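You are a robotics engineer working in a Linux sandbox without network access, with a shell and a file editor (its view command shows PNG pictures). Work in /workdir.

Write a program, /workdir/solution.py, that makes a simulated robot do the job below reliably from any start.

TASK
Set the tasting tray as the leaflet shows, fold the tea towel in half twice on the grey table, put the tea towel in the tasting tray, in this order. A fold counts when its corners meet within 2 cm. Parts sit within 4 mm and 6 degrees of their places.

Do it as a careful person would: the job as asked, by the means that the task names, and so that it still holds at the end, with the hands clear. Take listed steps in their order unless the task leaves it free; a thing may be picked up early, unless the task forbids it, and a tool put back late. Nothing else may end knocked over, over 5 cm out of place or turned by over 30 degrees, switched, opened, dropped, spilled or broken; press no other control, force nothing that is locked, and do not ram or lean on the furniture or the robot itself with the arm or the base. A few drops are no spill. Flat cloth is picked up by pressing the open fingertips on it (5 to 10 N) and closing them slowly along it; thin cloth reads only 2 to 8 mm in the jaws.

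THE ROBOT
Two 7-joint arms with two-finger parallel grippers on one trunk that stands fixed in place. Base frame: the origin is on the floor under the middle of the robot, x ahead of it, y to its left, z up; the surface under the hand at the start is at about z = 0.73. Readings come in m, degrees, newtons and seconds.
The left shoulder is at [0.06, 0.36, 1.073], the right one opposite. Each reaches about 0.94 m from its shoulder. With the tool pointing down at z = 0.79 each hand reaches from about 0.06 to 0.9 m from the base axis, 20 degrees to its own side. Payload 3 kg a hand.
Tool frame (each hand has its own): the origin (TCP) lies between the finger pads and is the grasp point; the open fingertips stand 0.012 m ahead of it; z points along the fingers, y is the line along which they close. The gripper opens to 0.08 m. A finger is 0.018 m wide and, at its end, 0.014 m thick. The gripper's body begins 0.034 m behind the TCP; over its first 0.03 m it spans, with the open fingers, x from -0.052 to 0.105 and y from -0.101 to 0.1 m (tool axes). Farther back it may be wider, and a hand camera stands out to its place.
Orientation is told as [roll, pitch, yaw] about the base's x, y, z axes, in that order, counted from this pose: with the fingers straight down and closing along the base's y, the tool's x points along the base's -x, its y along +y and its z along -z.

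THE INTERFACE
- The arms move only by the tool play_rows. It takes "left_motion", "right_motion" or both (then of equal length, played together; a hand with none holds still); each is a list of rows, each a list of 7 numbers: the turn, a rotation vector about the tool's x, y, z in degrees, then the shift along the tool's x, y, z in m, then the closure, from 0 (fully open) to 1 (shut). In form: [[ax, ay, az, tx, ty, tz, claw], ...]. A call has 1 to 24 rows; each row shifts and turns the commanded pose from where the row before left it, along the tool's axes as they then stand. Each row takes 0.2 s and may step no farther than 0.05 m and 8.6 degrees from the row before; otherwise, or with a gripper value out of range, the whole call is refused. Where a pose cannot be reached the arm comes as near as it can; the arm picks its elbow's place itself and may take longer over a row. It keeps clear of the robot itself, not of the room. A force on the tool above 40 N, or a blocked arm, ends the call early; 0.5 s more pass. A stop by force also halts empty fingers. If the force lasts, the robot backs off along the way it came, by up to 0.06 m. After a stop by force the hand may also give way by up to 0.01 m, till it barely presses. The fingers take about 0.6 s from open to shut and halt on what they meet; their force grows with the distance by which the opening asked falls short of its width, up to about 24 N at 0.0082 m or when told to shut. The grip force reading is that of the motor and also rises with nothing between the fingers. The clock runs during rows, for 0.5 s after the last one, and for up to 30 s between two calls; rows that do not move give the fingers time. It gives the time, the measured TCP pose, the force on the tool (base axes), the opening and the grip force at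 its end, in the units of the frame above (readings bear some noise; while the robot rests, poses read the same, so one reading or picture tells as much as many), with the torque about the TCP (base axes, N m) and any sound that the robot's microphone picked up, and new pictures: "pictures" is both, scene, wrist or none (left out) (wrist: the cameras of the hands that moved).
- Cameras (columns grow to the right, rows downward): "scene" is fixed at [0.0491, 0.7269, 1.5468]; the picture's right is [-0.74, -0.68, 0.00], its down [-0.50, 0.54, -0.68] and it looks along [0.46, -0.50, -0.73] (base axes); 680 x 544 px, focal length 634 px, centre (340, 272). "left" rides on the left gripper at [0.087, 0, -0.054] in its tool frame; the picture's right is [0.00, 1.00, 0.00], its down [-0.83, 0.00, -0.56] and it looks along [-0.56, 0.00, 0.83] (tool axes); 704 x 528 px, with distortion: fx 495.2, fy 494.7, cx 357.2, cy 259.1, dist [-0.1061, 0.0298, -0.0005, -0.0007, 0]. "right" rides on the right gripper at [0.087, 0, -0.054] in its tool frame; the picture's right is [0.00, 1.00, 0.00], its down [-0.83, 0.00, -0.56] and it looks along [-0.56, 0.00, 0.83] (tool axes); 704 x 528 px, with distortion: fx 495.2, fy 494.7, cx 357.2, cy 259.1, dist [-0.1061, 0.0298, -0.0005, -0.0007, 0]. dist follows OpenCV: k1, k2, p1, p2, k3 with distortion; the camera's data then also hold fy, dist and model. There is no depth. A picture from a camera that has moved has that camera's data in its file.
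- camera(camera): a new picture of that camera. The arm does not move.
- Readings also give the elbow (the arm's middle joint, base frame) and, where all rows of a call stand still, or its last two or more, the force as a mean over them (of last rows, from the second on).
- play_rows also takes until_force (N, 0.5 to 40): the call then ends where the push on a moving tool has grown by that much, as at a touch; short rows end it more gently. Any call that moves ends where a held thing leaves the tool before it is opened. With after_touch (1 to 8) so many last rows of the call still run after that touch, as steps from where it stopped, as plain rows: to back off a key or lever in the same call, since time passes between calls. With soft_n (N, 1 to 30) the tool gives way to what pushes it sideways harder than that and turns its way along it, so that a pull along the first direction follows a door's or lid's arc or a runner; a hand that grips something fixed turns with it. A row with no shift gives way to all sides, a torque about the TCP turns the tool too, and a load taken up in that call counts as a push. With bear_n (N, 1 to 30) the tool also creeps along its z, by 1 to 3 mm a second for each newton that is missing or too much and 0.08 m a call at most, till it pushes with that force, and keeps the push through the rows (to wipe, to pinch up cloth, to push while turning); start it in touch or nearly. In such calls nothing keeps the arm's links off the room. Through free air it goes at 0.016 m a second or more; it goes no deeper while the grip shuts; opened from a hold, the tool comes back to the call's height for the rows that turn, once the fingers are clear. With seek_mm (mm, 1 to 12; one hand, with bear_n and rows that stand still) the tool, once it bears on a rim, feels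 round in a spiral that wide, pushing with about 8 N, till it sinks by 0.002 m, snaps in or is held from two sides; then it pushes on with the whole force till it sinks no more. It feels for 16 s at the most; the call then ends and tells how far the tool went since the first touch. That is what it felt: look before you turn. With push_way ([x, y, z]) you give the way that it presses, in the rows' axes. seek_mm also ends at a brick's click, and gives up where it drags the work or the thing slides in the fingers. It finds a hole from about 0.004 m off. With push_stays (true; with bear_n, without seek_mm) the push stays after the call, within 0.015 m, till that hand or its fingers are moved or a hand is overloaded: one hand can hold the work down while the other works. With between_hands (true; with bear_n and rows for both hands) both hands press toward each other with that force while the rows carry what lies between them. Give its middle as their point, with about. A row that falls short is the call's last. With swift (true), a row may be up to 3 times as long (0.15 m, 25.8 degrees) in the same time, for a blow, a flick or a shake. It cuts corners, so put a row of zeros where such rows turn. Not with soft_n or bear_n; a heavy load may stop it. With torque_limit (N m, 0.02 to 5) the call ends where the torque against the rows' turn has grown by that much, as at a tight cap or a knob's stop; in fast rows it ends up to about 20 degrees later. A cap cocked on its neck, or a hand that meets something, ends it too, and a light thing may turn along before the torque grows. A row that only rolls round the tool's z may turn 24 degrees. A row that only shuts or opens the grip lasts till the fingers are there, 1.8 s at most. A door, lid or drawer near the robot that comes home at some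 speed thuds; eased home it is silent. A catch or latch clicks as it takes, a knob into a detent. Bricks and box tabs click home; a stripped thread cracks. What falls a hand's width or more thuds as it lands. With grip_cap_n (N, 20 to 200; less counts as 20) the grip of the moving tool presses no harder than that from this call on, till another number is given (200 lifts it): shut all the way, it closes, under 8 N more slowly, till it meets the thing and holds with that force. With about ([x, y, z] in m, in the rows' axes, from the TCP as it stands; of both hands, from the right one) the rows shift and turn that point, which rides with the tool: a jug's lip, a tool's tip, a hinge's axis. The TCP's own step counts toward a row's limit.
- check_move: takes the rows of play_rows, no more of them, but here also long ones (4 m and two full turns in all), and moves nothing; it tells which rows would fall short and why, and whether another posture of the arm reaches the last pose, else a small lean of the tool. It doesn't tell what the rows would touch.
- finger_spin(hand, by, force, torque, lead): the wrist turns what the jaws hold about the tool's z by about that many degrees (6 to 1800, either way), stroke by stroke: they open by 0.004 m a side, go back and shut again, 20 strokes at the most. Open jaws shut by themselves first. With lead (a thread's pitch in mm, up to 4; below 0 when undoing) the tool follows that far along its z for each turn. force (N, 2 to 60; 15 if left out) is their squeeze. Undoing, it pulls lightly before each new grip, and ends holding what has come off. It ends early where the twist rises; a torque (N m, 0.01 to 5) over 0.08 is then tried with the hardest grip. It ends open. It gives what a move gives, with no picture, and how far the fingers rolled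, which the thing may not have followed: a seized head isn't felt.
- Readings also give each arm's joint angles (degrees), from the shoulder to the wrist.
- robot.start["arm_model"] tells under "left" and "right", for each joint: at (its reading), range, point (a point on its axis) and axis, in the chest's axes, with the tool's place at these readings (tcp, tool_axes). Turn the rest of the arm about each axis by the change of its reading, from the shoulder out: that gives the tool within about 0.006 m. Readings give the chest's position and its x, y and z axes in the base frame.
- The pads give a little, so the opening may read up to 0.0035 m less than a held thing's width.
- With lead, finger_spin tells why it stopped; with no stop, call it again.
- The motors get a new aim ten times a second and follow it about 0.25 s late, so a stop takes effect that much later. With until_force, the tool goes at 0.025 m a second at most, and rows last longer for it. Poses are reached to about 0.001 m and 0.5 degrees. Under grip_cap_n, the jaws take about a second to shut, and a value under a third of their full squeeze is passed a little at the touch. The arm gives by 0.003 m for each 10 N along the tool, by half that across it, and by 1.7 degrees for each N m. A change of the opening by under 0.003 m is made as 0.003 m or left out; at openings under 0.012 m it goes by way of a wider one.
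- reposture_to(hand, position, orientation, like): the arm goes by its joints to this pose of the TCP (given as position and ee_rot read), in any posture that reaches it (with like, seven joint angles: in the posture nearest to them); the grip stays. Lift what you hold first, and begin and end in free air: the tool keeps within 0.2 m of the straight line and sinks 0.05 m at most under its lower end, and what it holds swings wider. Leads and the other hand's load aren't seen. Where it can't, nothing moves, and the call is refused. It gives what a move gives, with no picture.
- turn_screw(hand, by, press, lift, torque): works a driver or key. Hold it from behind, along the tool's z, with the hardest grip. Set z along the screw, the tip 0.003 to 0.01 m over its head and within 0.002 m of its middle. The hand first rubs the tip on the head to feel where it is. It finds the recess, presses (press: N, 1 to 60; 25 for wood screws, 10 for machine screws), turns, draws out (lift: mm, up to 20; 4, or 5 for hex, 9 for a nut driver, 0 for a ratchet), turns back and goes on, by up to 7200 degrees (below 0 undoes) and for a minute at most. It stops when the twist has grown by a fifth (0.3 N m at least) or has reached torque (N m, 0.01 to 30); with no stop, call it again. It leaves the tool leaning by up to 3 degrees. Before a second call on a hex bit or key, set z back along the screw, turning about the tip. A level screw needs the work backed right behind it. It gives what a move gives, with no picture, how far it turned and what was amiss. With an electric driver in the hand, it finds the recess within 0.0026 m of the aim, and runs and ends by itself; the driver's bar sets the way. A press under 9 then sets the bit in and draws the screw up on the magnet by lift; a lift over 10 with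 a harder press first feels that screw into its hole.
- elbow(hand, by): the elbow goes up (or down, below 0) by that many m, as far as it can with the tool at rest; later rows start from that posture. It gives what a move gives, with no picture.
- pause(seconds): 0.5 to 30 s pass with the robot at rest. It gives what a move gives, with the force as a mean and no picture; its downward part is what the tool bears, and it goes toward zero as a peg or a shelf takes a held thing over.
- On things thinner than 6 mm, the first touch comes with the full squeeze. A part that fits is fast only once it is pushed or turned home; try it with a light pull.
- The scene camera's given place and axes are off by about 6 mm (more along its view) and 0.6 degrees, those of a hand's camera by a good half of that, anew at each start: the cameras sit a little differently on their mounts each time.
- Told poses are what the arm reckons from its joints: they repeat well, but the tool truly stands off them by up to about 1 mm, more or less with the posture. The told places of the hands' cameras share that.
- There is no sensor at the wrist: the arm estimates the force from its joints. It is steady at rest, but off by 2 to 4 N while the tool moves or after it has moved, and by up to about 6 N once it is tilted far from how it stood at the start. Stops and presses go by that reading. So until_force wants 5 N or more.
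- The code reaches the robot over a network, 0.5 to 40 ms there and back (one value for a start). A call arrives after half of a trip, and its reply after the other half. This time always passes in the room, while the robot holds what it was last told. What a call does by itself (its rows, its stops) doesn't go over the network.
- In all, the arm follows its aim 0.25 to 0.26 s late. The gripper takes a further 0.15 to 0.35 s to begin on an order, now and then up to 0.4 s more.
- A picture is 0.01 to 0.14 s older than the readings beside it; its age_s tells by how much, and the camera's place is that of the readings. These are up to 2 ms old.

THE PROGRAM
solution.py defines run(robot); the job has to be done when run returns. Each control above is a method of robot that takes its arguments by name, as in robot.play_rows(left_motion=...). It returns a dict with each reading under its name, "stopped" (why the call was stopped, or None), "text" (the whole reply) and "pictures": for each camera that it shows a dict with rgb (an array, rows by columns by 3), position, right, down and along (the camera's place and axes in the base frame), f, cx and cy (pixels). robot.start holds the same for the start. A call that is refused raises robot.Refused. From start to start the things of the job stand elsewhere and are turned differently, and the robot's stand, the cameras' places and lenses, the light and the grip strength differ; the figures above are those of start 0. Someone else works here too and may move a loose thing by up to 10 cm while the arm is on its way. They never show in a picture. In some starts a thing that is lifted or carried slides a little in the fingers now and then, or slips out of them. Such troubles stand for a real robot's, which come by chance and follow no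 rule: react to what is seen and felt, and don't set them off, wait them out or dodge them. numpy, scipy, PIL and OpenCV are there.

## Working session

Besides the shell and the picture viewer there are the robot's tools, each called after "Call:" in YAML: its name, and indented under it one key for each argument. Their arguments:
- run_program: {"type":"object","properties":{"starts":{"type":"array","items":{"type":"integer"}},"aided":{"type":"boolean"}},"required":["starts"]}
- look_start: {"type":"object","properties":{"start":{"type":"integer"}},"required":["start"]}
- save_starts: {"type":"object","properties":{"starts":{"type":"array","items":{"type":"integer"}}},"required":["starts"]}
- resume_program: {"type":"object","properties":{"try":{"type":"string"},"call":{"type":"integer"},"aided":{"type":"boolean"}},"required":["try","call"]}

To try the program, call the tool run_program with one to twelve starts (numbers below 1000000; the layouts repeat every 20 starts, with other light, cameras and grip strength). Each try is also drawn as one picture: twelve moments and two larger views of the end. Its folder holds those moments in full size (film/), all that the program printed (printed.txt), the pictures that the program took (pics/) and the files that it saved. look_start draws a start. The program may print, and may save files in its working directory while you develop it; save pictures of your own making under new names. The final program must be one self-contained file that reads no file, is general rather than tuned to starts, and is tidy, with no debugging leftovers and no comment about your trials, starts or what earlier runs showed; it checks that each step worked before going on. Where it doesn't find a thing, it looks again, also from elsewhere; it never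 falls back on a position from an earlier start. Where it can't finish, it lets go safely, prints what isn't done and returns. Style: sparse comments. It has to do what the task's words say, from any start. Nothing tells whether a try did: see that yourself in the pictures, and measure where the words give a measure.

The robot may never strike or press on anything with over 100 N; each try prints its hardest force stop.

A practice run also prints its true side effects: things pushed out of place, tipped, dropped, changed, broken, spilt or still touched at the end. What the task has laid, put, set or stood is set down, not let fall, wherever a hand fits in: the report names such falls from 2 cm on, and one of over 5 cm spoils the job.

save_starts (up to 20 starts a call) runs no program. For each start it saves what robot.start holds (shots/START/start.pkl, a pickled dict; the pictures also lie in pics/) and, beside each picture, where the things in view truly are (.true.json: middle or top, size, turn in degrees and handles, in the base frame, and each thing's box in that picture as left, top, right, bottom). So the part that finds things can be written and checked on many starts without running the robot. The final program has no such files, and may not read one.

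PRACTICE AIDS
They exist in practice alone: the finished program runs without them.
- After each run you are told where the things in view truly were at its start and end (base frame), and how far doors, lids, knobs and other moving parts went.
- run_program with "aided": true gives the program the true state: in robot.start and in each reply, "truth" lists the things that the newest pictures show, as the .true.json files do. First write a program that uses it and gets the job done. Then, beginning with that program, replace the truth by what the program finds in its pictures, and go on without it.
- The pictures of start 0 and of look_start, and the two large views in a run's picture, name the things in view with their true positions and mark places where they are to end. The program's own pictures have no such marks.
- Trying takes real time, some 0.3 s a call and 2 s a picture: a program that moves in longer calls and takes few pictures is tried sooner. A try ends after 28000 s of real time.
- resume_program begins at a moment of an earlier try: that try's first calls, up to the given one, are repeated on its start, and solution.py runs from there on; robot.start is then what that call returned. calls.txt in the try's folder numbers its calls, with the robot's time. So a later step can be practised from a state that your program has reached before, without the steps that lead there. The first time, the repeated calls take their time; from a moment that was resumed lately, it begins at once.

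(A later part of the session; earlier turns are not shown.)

```bash
cd /workdir; ls; wc -l src/* dev/*; cat mk
```

```text
__pycache__
dev
mk
pics
runs
shots
solution.py
src
start0
view
    74 src/00_head.py
   147 src/10_view.py
   253 src/20_parts.py
   250 src/30_arms.py
   339 src/40_tray.py
    53 dev/core.py
    34 dev/dbg.py
    17 dev/e1.py
    24 dev/e2.py
    26 dev/e3.py
    38 dev/e4.py
    42 dev/e5.py
    10 dev/e6.py
  1063 dev/lib.py
    34 dev/load.py
    14 dev/mont.py
    10 dev/pics.py
    15 dev/r1.py
    17 dev/t1.py
    22 dev/t2.py
    22 dev/t3.py
    27 dev/t4.py
    35 dev/vis0.py
  2566 total
#!/bin/bash
# usage: ./mk [extra files]  -> solution.py ; lib.py holds the sources without extras
cd /workdir; cat src/*.py > dev/lib.py; cat src/*.py "$@" > solution.py; python3 -m py_compile solution.py
```

```bash
cd /workdir; cat src/00_head.py src/10_view.py
```

```text
"""Set the tasting tray, fold the tea towel in half twice and put it in the tray."""
from dataclasses import dataclass

import cv2
import numpy as np
from scipy import ndimage
from scipy.optimize import least_squares
from scipy.spatial.transform import Rotation

TABLE = 0.73
HANDS = ("left", "right")
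SHOULDER = {"left": np.array([0.06, 0.36, 1.073]), "right": np.array([0.06, -0.36, 1.073])}
PARK = {"left": np.array([0.42, 0.45, 1.1]), "right": np.array([0.42, -0.42, 1.1])}
LENS = np.array([0.087, 0.0, -0.054])
LENS_AXIS = np.array([-0.56, 0.0, 0.83])
UP = np.array([0.0, 0.0, 1.0])


class Trouble(Exception):
    """A step did not work; it may be tried again."""


def unit(v):
    v = np.asarray(v, float)
    return v / max(np.linalg.norm(v), 1e-9)


def dist(a, b):
    return float(np.linalg.norm(np.asarray(a)[:2] - np.asarray(b)[:2]))


def at(xy, height=0.0):
    """The point at this height over the table."""
    return np.array([xy[0], xy[1], TABLE + height])


def heading(v):
    return float(np.degrees(np.arctan2(v[1], v[0])))


def way(degrees):
    return np.array([np.cos(np.radians(degrees)), np.sin(np.radians(degrees))])


def wrap(degrees):
    return (degrees + 180) % 360 - 180


def spin(degrees):
    return Rotation.from_euler("z", degrees, degrees=True).as_matrix()


def tool(yaw=0.0, pitch=0.0, roll=0.0):
    return Rotation.from_euler("xyz", [roll, pitch, yaw], degrees=True).as_matrix() @ np.diag([-1.0, 1.0, -1.0])


def frame(point, axes):
    return np.r_[np.c_[axes, point], [[0, 0, 0, 1]]]


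def carried(matrix, points):
    return points @ matrix[:3, :3].T + matrix[:3, 3]


def ramp(value, low, high):
    return np.clip((value - low) / (high - low), 0, 1)


def block(x, y, z, step=0.008):
    """Points that fill a box."""
    axes = [np.linspace(a, b, int(np.ceil(abs(b - a) / step)) + 1) for a, b in (x, y, z)]
    return np.stack(np.meshgrid(*axes), -1).reshape(-1, 3)


# ---------------------------------------------------------------- pictures

def sample(image, uv):
    shape = uv.shape[:-1]
    flat = uv.reshape(-1, 2).astype(np.float32)
    grid = np.pad(flat, ((0, -len(flat) % 1024), (0, 0))).reshape(-1, 1024, 2)
    out = cv2.remap(image, grid, None, cv2.INTER_LINEAR, borderMode=cv2.BORDER_REPLICATE)
    return out.reshape(-1, *image.shape[2:])[:len(flat)].reshape(shape + image.shape[2:])


def camera_frame(picture):
    axes = np.array([picture["right"], picture["down"], picture["along"]], float).T
    return frame(np.array(picture["position"], float), Rotation.from_matrix(axes).as_matrix())


class View:
    """A hand camera's picture. `lens` is the camera's told frame on the tool; `mount` corrects it (shift, turn)."""

    def __init__(self, picture, lens, width, mount):
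        told = camera_frame(picture)
        self.hand = told @ np.linalg.inv(lens)
        self.told_place, self.told_axes, self.mount = told[:3, 3], told[:3, :3], mount
        self.rgb = picture["rgb"].astype(np.float32)
        self.focal = np.array([picture["f"], picture.get("fy", picture["f"])])
        self.centre = np.array([picture["cx"], picture["cy"]])
        self.warp = np.array(picture.get("dist", np.zeros(5)), float)
        self.log = np.log(cv2.GaussianBlur(self.rgb, (0, 0), 0.8) + 8)
        self.free = np.zeros(self.rgb.shape[:2], np.float32)
        self.free[2:-2, 2:-2] = 1
        for side in (-1, 1):
            pad = block((-0.012, 0.012), (width / 2 - 0.003, width / 2 + 0.018), (-0.008, 0.015), 1)
            root = block((-0.014, 0.014), (width / 2 + 0.004, width / 2 + 0.03), (-0.02, -0.012), 1)
            corners = self.project(carried(self.hand, np.r_[pad, root] * [1, side, 1]), True)
            cv2.fillConvexPoly(self.free, cv2.convexHull(corners.astype(np.int32)), 0)

    def pose(self, mount=None):
        mount = self.mount if mount is None else mount
        return (self.told_place + self.told_axes @ mount[:3],
                self.told_axes @ Rotation.from_rotvec(mount[3:]).as_matrix())

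    @property
    def place(self):
        return self.pose()[0]

    def project(self, points, far_off=False):
        place, axes = self.pose()
        q = (points - place) @ axes
        depth = np.maximum(q[..., 2], 1e-4)
        x, y = q[..., 0] / depth, q[..., 1] / depth
        r2 = x * x + y * y
        k1, k2, p1, p2, k3 = self.warp
        gain = 1 + r2 * (k1 + r2 * (k2 + r2 * k3))
        uv = np.stack([x * gain + 2 * p1 * x * y + p2 * (r2 + 2 * x * x),
                       y * gain + p1 * (r2 + 2 * y * y) + 2 * p2 * x * y], -1) * self.focal + self.centre
        return np.clip(uv, -2e3, 3e3) if far_off else np.where(r2[..., None] < 2, uv, -50.0)

    def sees(self, points):
        return sample(self.free, self.project(points)) > 0.99

    def rays(self, uv):
        matrix = np.array([[self.focal[0], 0, self.centre[0]], [0, self.focal[1], self.centre[1]], [0, 0, 1]])
        flat = cv2.undistortPoints(np.asarray(uv, float).reshape(-1, 1, 2), matrix, self.warp).reshape(-1, 2)
        return np.c_[flat, np.ones(len(flat))] @ self.pose()[1].T

    def chart(self, grid, height=0.0):
        """The picture laid on a level plane, and where it is valid."""
        points = grid.points(height)
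        uv = self.project(points)
        fineness = grid.cell * self.focal[0] / np.linalg.norm(points.mean((0, 1)) - self.place)
        return sample(cv2.GaussianBlur(self.rgb, (0, 0), max(0.5, 0.4 * fineness)), uv), sample(self.free, uv) > 0.99


class Grid:
    """A level raster; rows run along x and columns along y."""

    def __init__(self, low, high, cell):
        self.low, self.cell = np.array(low[:2], float), cell
        self.shape = tuple(int(n) + 1 for n in (np.array(high[:2]) - self.low) / cell)

    @classmethod
    def around(cls, middle, reach, cell):
        return cls(np.array(middle[:2]) - reach, np.array(middle[:2]) + reach, cell)

    def points(self, height=0.0):
        xy = self.xy(np.moveaxis(np.indices(self.shape), 0, -1))
        return np.dstack([xy, np.full(self.shape, TABLE + height)])

    def xy(self, index):
        return self.low + np.asarray(index) * self.cell

    def index(self, xy):
        return (np.asarray(xy)[..., :2] - self.low) / self.cell

    def read(self, image, xy):
        return sample(image.astype(np.float32), self.index(xy)[..., ::-1])


def blur(image, sigma):
    return cv2.GaussianBlur(image.astype(np.float32), (0, 0), sigma)


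def slopes(image):
    return cv2.Sobel(image, -1, 0, 1, scale=0.125), cv2.Sobel(image, -1, 1, 0, scale=0.125)


def edge_field(log, valid, spread):
    """Edge direction as a doubled angle, of length near 1 on a clear edge."""
    a, b = slopes(log)
    aa, bb, ab = (blur(v.sum(2), spread) for v in (a * a, b * b, a * b))
    floor = 2.5 * np.median((aa + bb)[valid]) + 3e-4 if valid.any() else 1.0
    gain = cv2.erode(valid.astype(np.float32), np.ones((5, 5))) / (aa + bb + floor)
    return ((aa - bb) * gain).astype(np.float32), (2 * ab * gain).astype(np.float32)


def hues(rgb):
    """Red against green and blue against green, as log ratios."""
    log = np.log(rgb + 4)
    return log[..., 0] - log[..., 1], log[..., 2] - log[..., 1]


def ring_score(field, radii, cell):
    """For each cell, the share of these circles round it that runs along edges."""
    size = int(max(radii) / cell) + 3
    i, j = np.mgrid[-size:size + 1, -size:size + 1]
    r, angle = np.hypot(i, j), 2 * np.arctan2(j, i)
    band = sum(np.exp(-0.5 * ((r - radius / cell) / 0.6) ** 2) for radius in radii)
    band /= band.sum()
    return sum(cv2.filter2D(f, -1, (band * k).astype(np.float32), borderType=cv2.BORDER_CONSTANT)
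               for f, k in zip(field, (np.cos(angle), np.sin(angle))))


def ring_mean(image, inner, outer, cell):
    size = int(outer / cell) + 1
    r = np.hypot(*np.mgrid[-size:size + 1, -size:size + 1]) * cell
    band = ((r >= inner) & (r <= outer)).astype(np.float32)
    return cv2.filter2D(image.astype(np.float32), -1, band / band.sum())


def peaks(score, apart, count):
    score, found = score.copy(), []
    for _ in range(count):
        i, j = np.unravel_index(score.argmax(), score.shape)
        found.append((float(score[i, j]), (i, j)))
        cv2.circle(score, (int(j), int(i)), int(apart), -1, -1)
    return found
```

```bash
cd /workdir; cat src/20_parts.py
```

```text
# ---------------------------------------------------------------- the parts and the tray

DECK, FLOOR, WALL = 0.016, 0.006, 0.028
# Pockets, from the cup's to the caddy's: (place along their row, radius).
POCKETS = ((0.066, 0.0272), (-0.008, 0.0165), (-0.072, 0.020))


def is_red(r, b):
    return ramp(r, 0.4, 0.7) * ramp(b, -0.7, -0.45)


def is_teal(r, b):
    return ramp(-r, 0.15, 0.35) * ramp(b, -0.22, -0.1)


def is_brass(r, b):
    return ramp(-b, 0.65, 0.95) * ramp(r, 0.0, 0.12)


def is_green(r, b):
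    return ramp(-r, 0.03, 0.15) * ramp(-b, 0.12, 0.25)


def is_grey(r, b):
    return ramp(np.hypot(r, b), 0.3, 0.18)


@dataclass(frozen=True)
class Part:
    """A round part. Heights count from its foot; a circle is (height, radius)."""
    name: str
    colour: object
    height: float
    radius: float
    face: tuple      # circles seen whole from above
    sides: tuple     # circles of which only the near arc shows
    grip: float      # width where it is gripped
    tips: float      # how low the fingertips may reach
    pocket: int
    under: object    # the part that it rests on, if any
    seat: float      # its foot over the table when in place
    entry: float     # its foot over the table when it meets the rim


CUP = Part("cup", is_grey, 0.066, 0.0296, ((0.066, 0.0296), (0.066, 0.0261)), ((0.001, 0.0258),),
           0.058, 0.041, 0, None, FLOOR, DECK)
BASKET = Part("basket", is_grey, 0.055, 0.0296, ((0.055, 0.0296), (0.055, 0.026)), ((0.0405, 0.0296), (0.001, 0.0208)),
              0.058, 0.0422, 0, CUP, 0.030, 0.072)
CUP_LID = Part("cup lid", is_teal, 0.026, 0.0295, ((0.0095, 0.0294), (0.026, 0.0078)), (),
               0.015, 0.012, 0, BASKET, 0.078, 0.085)
TIMER = Part("sand timer", is_red, 0.084, 0.016, ((0.082, 0.0158),), ((0.072, 0.0157), (0.001, 0.0155)),
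             0.031, 0.064, 1, None, FLOOR, DECK)
CADDY = Part("caddy", is_green, 0.046, 0.0195, ((0.046, 0.0195), (0.046, 0.0168)), ((0.0005, 0.019),),
             0.0386, 0.026, 2, None, FLOOR, DECK)
CADDY_LID = Part("caddy lid", is_brass, 0.024, 0.0196, ((0.008, 0.0196), (0.024, 0.0058)), (),
                 0.013, 0.011, 2, CADDY, 0.045, 0.052)
LEAFLET_ORDER = (CUP, BASKET, CUP_LID, TIMER, CADDY, CADDY_LID)


@dataclass
class Tray:
    row: np.ndarray   # middle of the row of pockets
    yaw: float

    def spot(self, ahead, left):
        return self.row + ahead * way(self.yaw) + left * way(self.yaw + 90)

    def pocket(self, k):
        return self.spot(0, POCKETS[k][0])

    def local(self, points):
        return (np.asarray(points)[..., :2] - self.row) @ np.array([way(self.yaw), way(self.yaw + 90)]).T

    def gap(self, points):
        """Level distance from its outline, below 0 inside."""
        q = np.abs(self.local(points) - [0.137, 0]) - [0.185, 0.105]
        return np.linalg.norm(np.maximum(q, 0), axis=-1) + np.minimum(q.max(-1), 0)


def part_score(view, part, grid, foot=0.0):
    height, radius = part.face[0]
    rgb, valid = view.chart(grid, foot + height)
    ring = ring_score(edge_field(np.log(rgb + 8), valid, 0.8), [r for h, r in part.face if h == height], grid.cell)
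    tint = part.colour(*hues(blur(rgb, 1))) * valid
    return np.maximum(ring, 0) * ramp(ring_mean(tint, 0, radius - 0.001, grid.cell), 0.25, 0.7)


def spot_part(view, part, grid, foot=0.0, count=3):
    """Likely places of a standing part, best first: (score, xy)."""
    return [(s, grid.xy(k)) for s, k in peaks(part_score(view, part, grid, foot), part.radius / grid.cell, count)]


def spot_tray(view, grid, seated=()):
    """The tray by its three pockets, or by the parts that sit in them: (score, tray)."""
    rgb, valid = view.chart(grid, DECK)
    field = edge_field(np.log(rgb + 8), valid, 0.8)
    r, b = hues(rgb)
    wood = ramp(r, 0.08, 0.18) * ramp(-b, 0.25, 0.4)
    rings = [np.maximum(ring_score(field, [radius], grid.cell), 0) * ring_mean(wood, radius, radius + 0.008, grid.cell)
             for _, radius in POCKETS]
    for k, part in {part.pocket: part for part in seated}.items():
        rings[k] = np.maximum(rings[k], part_score(view, part, grid, part.seat))
    best = (0.0, None)
    yaws = np.arange(-180, 180, 0.5)
    along = np.stack([way(y + 90) for y in yaws])
    near = [blur(cv2.dilate(ring.astype(np.float32), np.ones((5, 5))), 1.5) for ring in rings]
    for score, index in peaks(rings[0], 0.02 / grid.cell, 4):
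        rows = grid.xy(index) - POCKETS[0][0] * along
        total = np.cbrt(score * np.prod([grid.read(near[k], rows + POCKETS[k][0] * along) for k in (1, 2)], axis=0))
        k = total.argmax()
        if total[k] > best[0]:
            best = (float(total[k]), Tray(rows[k], float(yaws[k])))
    return best


def outline(circles, towards=None, arc=180, count=64):
    """Points and tangents of circles round the z axis, within `arc` degrees of a heading."""
    angle = np.radians((towards or 0) + np.linspace(-arc, arc, int(count * arc / 180) + 8, endpoint=False))
    radial = np.c_[np.cos(angle), np.sin(angle), 0 * angle]
    points = [radial * r + UP * h for h, r in circles]
    return np.reshape(points, (-1, 3)), np.tile(np.cross(UP, radial), (len(circles), 1))


def posed(points, pose):
    """A pose is the foot's place and a rotation vector."""
    return Rotation.from_rotvec(pose[3:]).apply(points) + pose[:3]


def fit_outline(view, points, tangents, place, start, slack, held=False):
    """Fit an outline to the edges. place(parameters) gives its pose; returns the parameters and the share that fits."""
    start, slack = np.array(start, float), np.array(slack, float)
    values, share = start, 0.0
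    for reach in (0.002, 0.0012, 0.0008):
        pose = place(values)
        uv = view.project(posed(points, pose))
        along = view.project(posed(points + 0.0005 * tangents, pose)) - uv
        normal = along[:, ::-1] * [1, -1] / (np.linalg.norm(along, axis=1)[:, None] + 1e-9)
        span = max(reach * view.focal[0] / np.linalg.norm(pose[:3] - view.place), 2.0)
        steps = np.linspace(-span, span, 25)
        profile = sample(view.log, uv[:, None] + normal[:, None] * steps[:, None])
        slope = np.linalg.norm(np.gradient(profile, steps, axis=1), axis=2)
        k = (slope * np.exp(-0.25 * (steps / span) ** 2)).argmax(1)
        shown = (uv > 2).all(1) & (uv < np.array(view.free.shape[::-1]) - 3).all(1)
        if not held:
            shown &= sample(view.free, uv) > 0.99
        good = shown & (k > 0) & (k < 24) & (slope.max(1) > 0.025)
        if good.sum() < 12:
            return values, 0.0
        edge = (uv + normal * steps[k][:, None])[good]

        def misfit(v):
            off = ((view.project(posed(points[good], place(v))) - edge) * normal[good]).sum(1)
            return np.r_[off / 0.6, (v - start) / slack]

        fit = least_squares(misfit, values, loss="soft_l1", x_scale=slack, max_nfev=15)
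        values = fit.x
        share = (np.abs(fit.fun[:good.sum()]) < 2.5).sum() / max(shown.sum(), 0.6 * len(points))
    return values, float(share)


def fit_level(view, circles, foot, sides=(), give=1e-5):
    """Refine the foot of something round and upright; `give` is how far its height may be off."""
    whole, near = outline(circles), outline(sides, heading(view.place - foot), 55)
    points, tangents = (np.r_[a, b] for a, b in zip(whole, near))
    return fit_outline(view, points, tangents, lambda v: np.r_[v, 0, 0, 0], foot, [0.01, 0.01, give])


def fit_pockets(view, tray):
    """The tray as this picture shows it, and the middles of the pockets that were seen."""
    _, guess = max((spot_tray(view, Grid.around(tray.row, 0.16, 0.001)), (0.45, tray)), key=lambda s: s[0])
    seen = {}
    for k, (_, radius) in enumerate(POCKETS):
        if view.sees(at(guess.pocket(k), DECK)):
            foot, share = fit_level(view, [(DECK, radius)], at(guess.pocket(k)))
            if share > 0.6:
                seen[k] = foot + UP * DECK
    if len(seen) < 2:
        return None, seen
    first, last = min(seen), max(seen)
    yaw = heading(seen[first] - seen[last]) - 90
    return Tray(np.mean([p[:2] - POCKETS[k][0] * way(yaw + 90) for k, p in seen.items()], 0), yaw), seen


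def fit_part(view, part, foot, reach=0.045):
    """The foot of the part near this place and at its height, or None."""
    score, xy = spot_part(view, part, Grid.around(foot, reach, 0.0007), foot[2] - TABLE, 1)[0]
    found, share = fit_level(view, part.face, np.r_[xy, foot[2]])
    return found if score > 0.22 and share > 0.5 else None


def locate(views, part, foot):
    """The foot of a standing part from two views, its height included, or None."""
    rise = UP * part.face[0][0]
    for reach in (0.045, 0.035):
        feet = [fit_part(view, part, foot, reach) for view in views]
        if any(f is None for f in feet):
            return None
        rays = [unit(f + rise - view.place) for f, view in zip(feet, views)]
        across = [np.eye(3) - np.outer(ray, ray) for ray in rays]
        foot = np.linalg.solve(sum(across), sum(a @ view.place for a, view in zip(across, views))) - rise
    return foot if TABLE - 0.004 < foot[2] < TABLE + 0.1 else None


def fit_mount(sightings, mount, known=None):
    """The camera's offset on its mount that makes marks of known height agree between views."""
    bearings = [(view, key, (p - view.place) @ view.pose()[1]) for view, seen in sightings for key, p in seen.items()]
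    marks = {key: p for _, seen in sightings for key, p in seen.items()}
    anchors = np.array([(known or marks)[key][:2] for key in marks]).ravel()

    def misfit(v):
        places = {key: np.r_[xy, p[2]] for (key, p), xy in zip(marks.items(), v[6:].reshape(-1, 2))}
        errors = []
        for view, key, bearing in bearings:
            place, axes = view.pose(v[:6])
            q = (places[key] - place) @ axes
            errors.append((q[:2] - bearing[:2] * q[2] / bearing[2]) / (0.0002 + 0.0007 * q[2]))
        return np.r_[np.ravel(errors), v[:3] / 0.004, v[3:6] / 0.007, (v[6:] - anchors) / (0.002 if known else 0.05)]

    fit = least_squares(misfit, np.r_[mount, anchors], loss="soft_l1", x_scale=1e-3)
    return fit.x[:6], float(np.median(np.abs(fit.fun[:2 * len(bearings)])))


def straight_edge(evidence, grid, least):
    """The best line running about along y: (x at y = 0, slope), or None."""
    rows, columns = np.nonzero(evidence > 0.1)
    xy, weight = grid.xy(np.c_[rows, columns]), evidence[rows, columns] * grid.cell
    best = (least, None)
    for slope in np.tan(np.radians(np.arange(-30, 30.1, 0.4))):
        bins = np.round((xy[:, 0] - slope * xy[:, 1] + 1) / grid.cell).astype(int)
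        votes = np.convolve(np.bincount(bins, weight, 3), np.ones(3), "same")
        if votes.max() > best[0]:
            best = (votes.max(), (votes.argmax() * grid.cell - 1, slope))
    return best[1]


def spot_borders(view, grid):
    """The table's near edge and the leaflet's foot."""
    rgb, valid = view.chart(grid)
    log, valid = np.log(rgb + 8), cv2.erode(valid.astype(np.uint8), np.ones((15, 5)))
    step = slopes(log)[0]
    crest = np.linalg.norm(step, axis=2)
    crest = ramp(crest, 0.03, 0.07) * (crest >= ndimage.maximum_filter1d(crest, 5, axis=0)) * valid
    soft = blur(log, 1.2)
    before, after, well_before = (np.roll(soft, n, 0) for n in (4, -4, 7))
    grey_before, grey_after = (is_grey(*hues(np.exp(v) - 8)) for v in (before, after))
    paler = ramp(after.mean(2) - np.maximum(before, well_before).mean(2), 0.08, 0.2)
    plain = np.roll(ramp(blur(np.linalg.norm(slopes(soft), axis=0).mean(2), 6), 0.012, 0.007), -25, 0)
    edge = straight_edge(crest * grey_after * plain * ramp(np.linalg.norm(after - before, axis=2), 0.1, 0.2), grid, 0.12)
    x, y, _ = np.moveaxis(grid.points(), -1, 0)
    behind = x > edge[0] + edge[1] * y + 0.15 if edge else True
    return edge, straight_edge(crest * grey_before * grey_after * paler * behind, grid, 0.14)
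```

```bash
cd /workdir; cat src/30_arms.py
```

```text
# ---------------------------------------------------------------- the arms

def hand_points(width):
    """The hand with its camera, in the tool's axes."""
    tip = block((-0.009, 0.009), (width / 2, width / 2 + 0.014), (-0.005, 0.012))
    root = block((-0.012, 0.012), (width / 2 + 0.008, width / 2 + 0.026), (-0.034, -0.014))
    return np.r_[tip, root, tip * [1, -1, 1], root * [1, -1, 1],
                 block((-0.026, 0.026), (-0.103, 0.103), (-0.034, -0.034)),
                 block((-0.03, 0.03), (-0.103, 0.103), (-0.11, -0.07), 0.04),
                 block((-0.053, -0.026), (-0.019, 0.019), (-0.08, -0.043), 0.013),
                 block((0.072, 0.112), (-0.016, 0.016), (-0.08, -0.044), 0.014),
                 block((0.03, 0.07), (0, 0), (-0.07, -0.07), 0.02),
                 block((-0.05, 0.05), (-0.05, 0.05), (-0.26, -0.11), 0.05)]


def strain(hand, point, axes):
    """0 where the arm stands easily, over 1 where it cannot stand."""
    reach = point - 0.207 * axes[:, 2] - SHOULDER[hand]
    outward = unit(reach - axes[:, 2] * (reach @ axes[:, 2]))
    span = np.linalg.norm(reach - 0.088 * outward)
    twist = np.degrees(np.arctan2(np.cross(-axes[:, 0], outward) @ axes[:, 2], -axes[:, 0] @ outward))
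    inward = twist if hand == "right" else -twist
    return max(0.0, (0.29 - span) / 0.075, (span - 0.64) / 0.07, (-inward - 85) / 28, (inward - 120) / 50)


def between(a, b, t):
    turn = Rotation.from_matrix(a[1].T @ b[1]).as_rotvec()
    return a[0] + (b[0] - a[0]) * t, a[1] @ Rotation.from_rotvec(turn * t).as_matrix()


class Arms:
    def __init__(self, robot):
        self.robot, self.now = robot, robot.start
        self.opening = {h: 0.08 if self.width(h) > 0.07 else 0.0 for h in HANDS}
        self.mount = {h: np.zeros(6) for h in HANDS}
        self.lens = {h: np.linalg.inv(frame(*self.pose(h))) @ camera_frame(self.now["pictures"][h]) for h in HANDS}

    def point(self, hand):
        return np.array(self.now[hand + "_position"], float)

    def axes(self, hand):
        roll, pitch, yaw = self.now[hand + "_ee_rot"]
        return tool(yaw, pitch, roll)

    def pose(self, hand):
        return self.point(hand), self.axes(hand)

    def width(self, hand):
        return self.now[hand + "_gripper_width"]

    def force(self, hand):
        return np.array(self.now[hand + "_contact_force"], float)

    def look(self, hand):
        picture = self.robot.camera(camera=hand)["pictures"][hand]
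        return View(picture, self.lens[hand], self.width(hand), self.mount[hand])

    def play(self, rows, **options):
        """Play rows for each hand; returns why they stopped early, if they did."""
        for k in range(0, len(next(iter(rows.values()))), 24):
            motions = {hand + "_motion": some[k:k + 24] for hand, some in rows.items()}
            self.now = self.robot.play_rows(pictures="none", **motions, **options)
            if self.now["stopped"]:
                return self.now["stopped"]
        return None

    def follow(self, paths, step=0.04, **options):
        """Lead each hand through its (point, axes) poses, in step with the other."""
        last = {hand: self.pose(hand) for hand in paths}
        rows = {hand: [] for hand in paths}
        for goals in zip(*paths.values()):
            legs = {hand: (last[hand], (np.asarray(p, float), axes)) for hand, (p, axes) in zip(paths, goals)}
            count = int(np.ceil(max(max(np.linalg.norm(b[0] - a[0]) / step, 1e-3,
                                        np.degrees(Rotation.from_matrix(a[1].T @ b[1]).magnitude()) / 8)
                                    for a, b in legs.values())))
            for hand, leg in legs.items():
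                for k in range(count):
                    (p, axes), (q, turned) = between(*leg, k / count), between(*leg, (k + 1) / count)
                    turn = Rotation.from_matrix(axes.T @ turned).as_rotvec(degrees=True)
                    rows[hand].append([*turn.tolist(), *((q - p) @ axes).tolist(), 1 - self.opening[hand] / 0.08])
                last[hand] = leg[1]
        return self.play(rows, **options)

    def move(self, hand, point, axes=None, step=0.04, **options):
        return self.follow({hand: [(point, self.axes(hand) if axes is None else axes)]}, step, **options)

    def shift(self, hands, by, step=0.04, **options):
        return self.follow({h: [(self.point(h) + by, self.axes(h))] for h in hands}, step, **options)

    def settle(self, hand, point, axes, step=0.02):
        for _ in range(3):
            stopped = self.move(hand, point, axes, step)
            if stopped or np.linalg.norm(self.point(hand) - point) < 0.0007:
                return stopped
        return None

    def grip(self, hands, opening, rows=1, **options):
        steps = {}
        for hand in hands:
            widths = np.linspace(min(self.width(hand), 0.08), opening, rows + 1)[1:]
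            steps[hand] = [[0.0] * 6 + [float(np.clip(1 - w / 0.08, 0, 1))] for w in widths]
            self.opening[hand] = opening
        return self.play(steps, **options)

    def wait(self, seconds):
        self.now = self.robot.pause(seconds=seconds)

    def untangle(self, hand):
        """Near its limits an arm swings the elbow out and keeps it there; bring it back in free air."""
        joints = self.now[hand + "_joint angles"]
        if abs(joints[2]) > 60 or abs(joints[0]) > 90:
            try:
                self.now = self.robot.reposture_to(hand=hand, position=PARK[hand].tolist(), orientation=[0, 0, 0],
                                                   like=[0, -20, 0, 140, 0, 60, 0])
            except self.robot.Refused:
                pass


class Bench:
    """What is known of the table, and how to move over it."""

    def __init__(self, robot):
        self.arms = Arms(robot)
        self.tray = None
        self.near_edge = None
        self.leaflet = None
        self.loose = {}
        self.seated = []

    def foot_of(self, part):
        return at(self.tray.pocket(part.pocket), part.seat) if part in self.seated else self.loose.get(part)

    def leaflet_x(self, y):
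        return self.leaflet[0] + self.leaflet[1] * y

    def room(self, points, without=()):
        """The least gap between these points and the things on the table."""
        height, gaps = points[:, 2] - TABLE, [np.ones(len(points))]
        for part in LEAFLET_ORDER:
            foot = self.foot_of(part)
            if foot is not None and part not in without:
                gaps.append(np.maximum(np.linalg.norm(points[:, :2] - foot[:2], axis=1) - part.radius,
                                       points[:, 2] - foot[2] - part.height))
        if self.tray and "tray" not in without:
            local = self.tray.local(points)
            gaps.append(np.maximum(self.tray.gap(points), height - np.where(local[:, 0] > 0.04, WALL, DECK)))
        if self.leaflet and self.tray:
            before = (self.leaflet_x(points[:, 1]) + 0.5 * height - points[:, 0]) * 0.89 - 0.004
            gaps.append(np.max([before, height - 0.27, 0.11 - self.tray.local(points)[:, 1]], axis=0))
        return float(np.min(gaps))

    def travel(self, hand, point, axes, load=None, without=(), margin=0.012, step=0.04):
        """Go up, across and down, as low as clears everything; it ends higher if there is no room."""
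        arms = self.arms
        body = hand_points(max(arms.width(hand), arms.opening[hand]))
        body = body if load is None else np.r_[body, load]
        point = np.array(point, float)
        while self.room(body @ axes.T + point, without) < min(margin, 0.008) and point[2] < 1.12:
            point[2] += 0.004
        start, goal = arms.pose(hand), (point, axes)
        turn = np.degrees(Rotation.from_matrix(start[1].T @ axes).magnitude())
        times = np.linspace(0, 1, int(max(dist(start[0], point) / 0.012, turn / 6)) + 2)
        for level in np.arange(min(start[0][2], goal[0][2]), 1.12, 0.01).tolist() + [1.12]:
            a, b = ((np.r_[p[:2], max(p[2], level)], r) for p, r in (start, goal))
            if all(self.room(body @ r.T + p, without) > margin for p, r in (between(a, b, t) for t in times)):
                break
        middle = between(a, b, 0.5)
        if abs(wrap(heading(-start[1][:, 0]) - heading(-axes[:, 0])) - heading(-start[1][:, 0]) + heading(-axes[:, 0])) > 1:
            middle = (middle[0], tool())
        path = [a, a] if a[0][2] > start[0][2] + 0.002 else []
        path += [middle, b] + ([b, goal] if b[0][2] > goal[0][2] + 0.002 else [])
        stopped = arms.follow({hand: path}, step)
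        if stopped or np.linalg.norm(arms.point(hand) - point) > 0.012:
            raise Trouble(f"the {hand} hand did not arrive ({stopped})")

    def park(self, hand):
        self.travel(hand, PARK[hand], tool())
        self.arms.untangle(hand)

    def viewpoint(self, hand, target, distance, yaw=0.0, pitch=30.0):
        """A pose with the target in the middle of the hand's picture."""
        def cost(pose, change):
            tight = ramp(self.room(hand_points(0.08) @ pose[1].T + pose[0]), 0.03, 0.0)
            return change + 3 * strain(hand, *pose) ** 2 + 9 * tight

        options = []
        for turn in (0, -20, 20):
            for lean in range(-15, 56, 5):
                axes = tool(yaw + turn, lean)
                pose = (target - axes @ (LENS + distance * LENS_AXIS), axes)
                options.append((cost(pose, abs(lean - pitch) / 30 + abs(turn) / 30), pose))
        return min(options, key=lambda o: o[0])[1]

    def look_at(self, hand, target, distance, yaw=0.0, pitch=30.0):
        self.arms.opening[hand] = 0.08
        self.travel(hand, *self.viewpoint(hand, target, distance, yaw, pitch), margin=0.025, step=0.048)
        return self.arms.look(hand)

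    def find_tray(self):
        places = [(0.5, -0.33), (0.42, -0.42), (0.62, -0.3), (0.4, -0.15), (0.6, -0.55), (0.55, 0.0), (0.45, -0.65)]
        for xy in ([self.tray.row] if self.tray else []) + places:
            view = self.look_at("right", at(xy), 0.48)
            score, tray = spot_tray(view, Grid.around(xy, 0.36, 0.001), self.seated)
            note("tray", round(score, 2), tray)
            if score > 0.5:
                self.tray = tray
                return view
        raise Trouble("the tray was not found")

    def note_borders(self, view):
        low = self.tray.spot(0, 0.12) - [0.22, 0]
        edge, leaflet = spot_borders(view, Grid(low, low + [0.7, 0.55], 0.001))
        self.near_edge, self.leaflet = edge or self.near_edge, leaflet or self.leaflet

    def calibrate(self, hand, views, marks, known=None):
        mount, misfit = fit_mount(list(zip(views, marks)), self.arms.mount[hand], known)
        note("mount", hand, np.round(mount * 1e3, 1), round(misfit, 2), [len(m) for m in marks])
        if misfit > 1.5:
            return False
        self.arms.mount[hand][:] = mount
        return True

    def calibrate_right(self):
        """On the tray's pockets."""
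        for _ in range(3):
            views = [self.find_tray()]
            views += [self.look_at("right", at(self.tray.row, DECK), distance, yaw, 15)
                      for yaw, distance in ((75, 0.24), (-75, 0.24), (0, 0.2))]
            marks = [fit_pockets(view, self.tray)[1] for view in views]
            if sum(len(m) > 1 for m in marks) >= 3 and self.calibrate("right", views, marks):
                self.tray = fit_pockets(views[-1], self.tray)[0] or self.tray
                return
        raise Trouble("the views of the tray do not agree")

    def calibrate_left(self):
        """On the loose parts, whose places the right hand's camera has given."""
        self.park("right")
        known = {part: foot + UP * part.face[0][0] for part, foot in self.loose.items()}
        target = np.mean(sorted(known.values(), key=lambda p: dist(p, SHOULDER["left"]))[:3], axis=0)
        views = [self.look_at("left", target, distance, yaw, 15) for yaw, distance in ((0, 0.42), (-100, 0.27), (-30, 0.25))]
        marks = []
        for view in views:
            feet = {part: fit_part(view, part, foot) for part, foot in self.loose.items() if view.sees(known[part])}
            marks.append({part: foot + UP * part.face[0][0] for part, foot in feet.items()
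                          if foot is not None and dist(foot, known[part]) < 0.025})
        if sum(len(m) for m in marks) >= 4:
            self.calibrate("left", views, marks, known)
        self.park("left")
```

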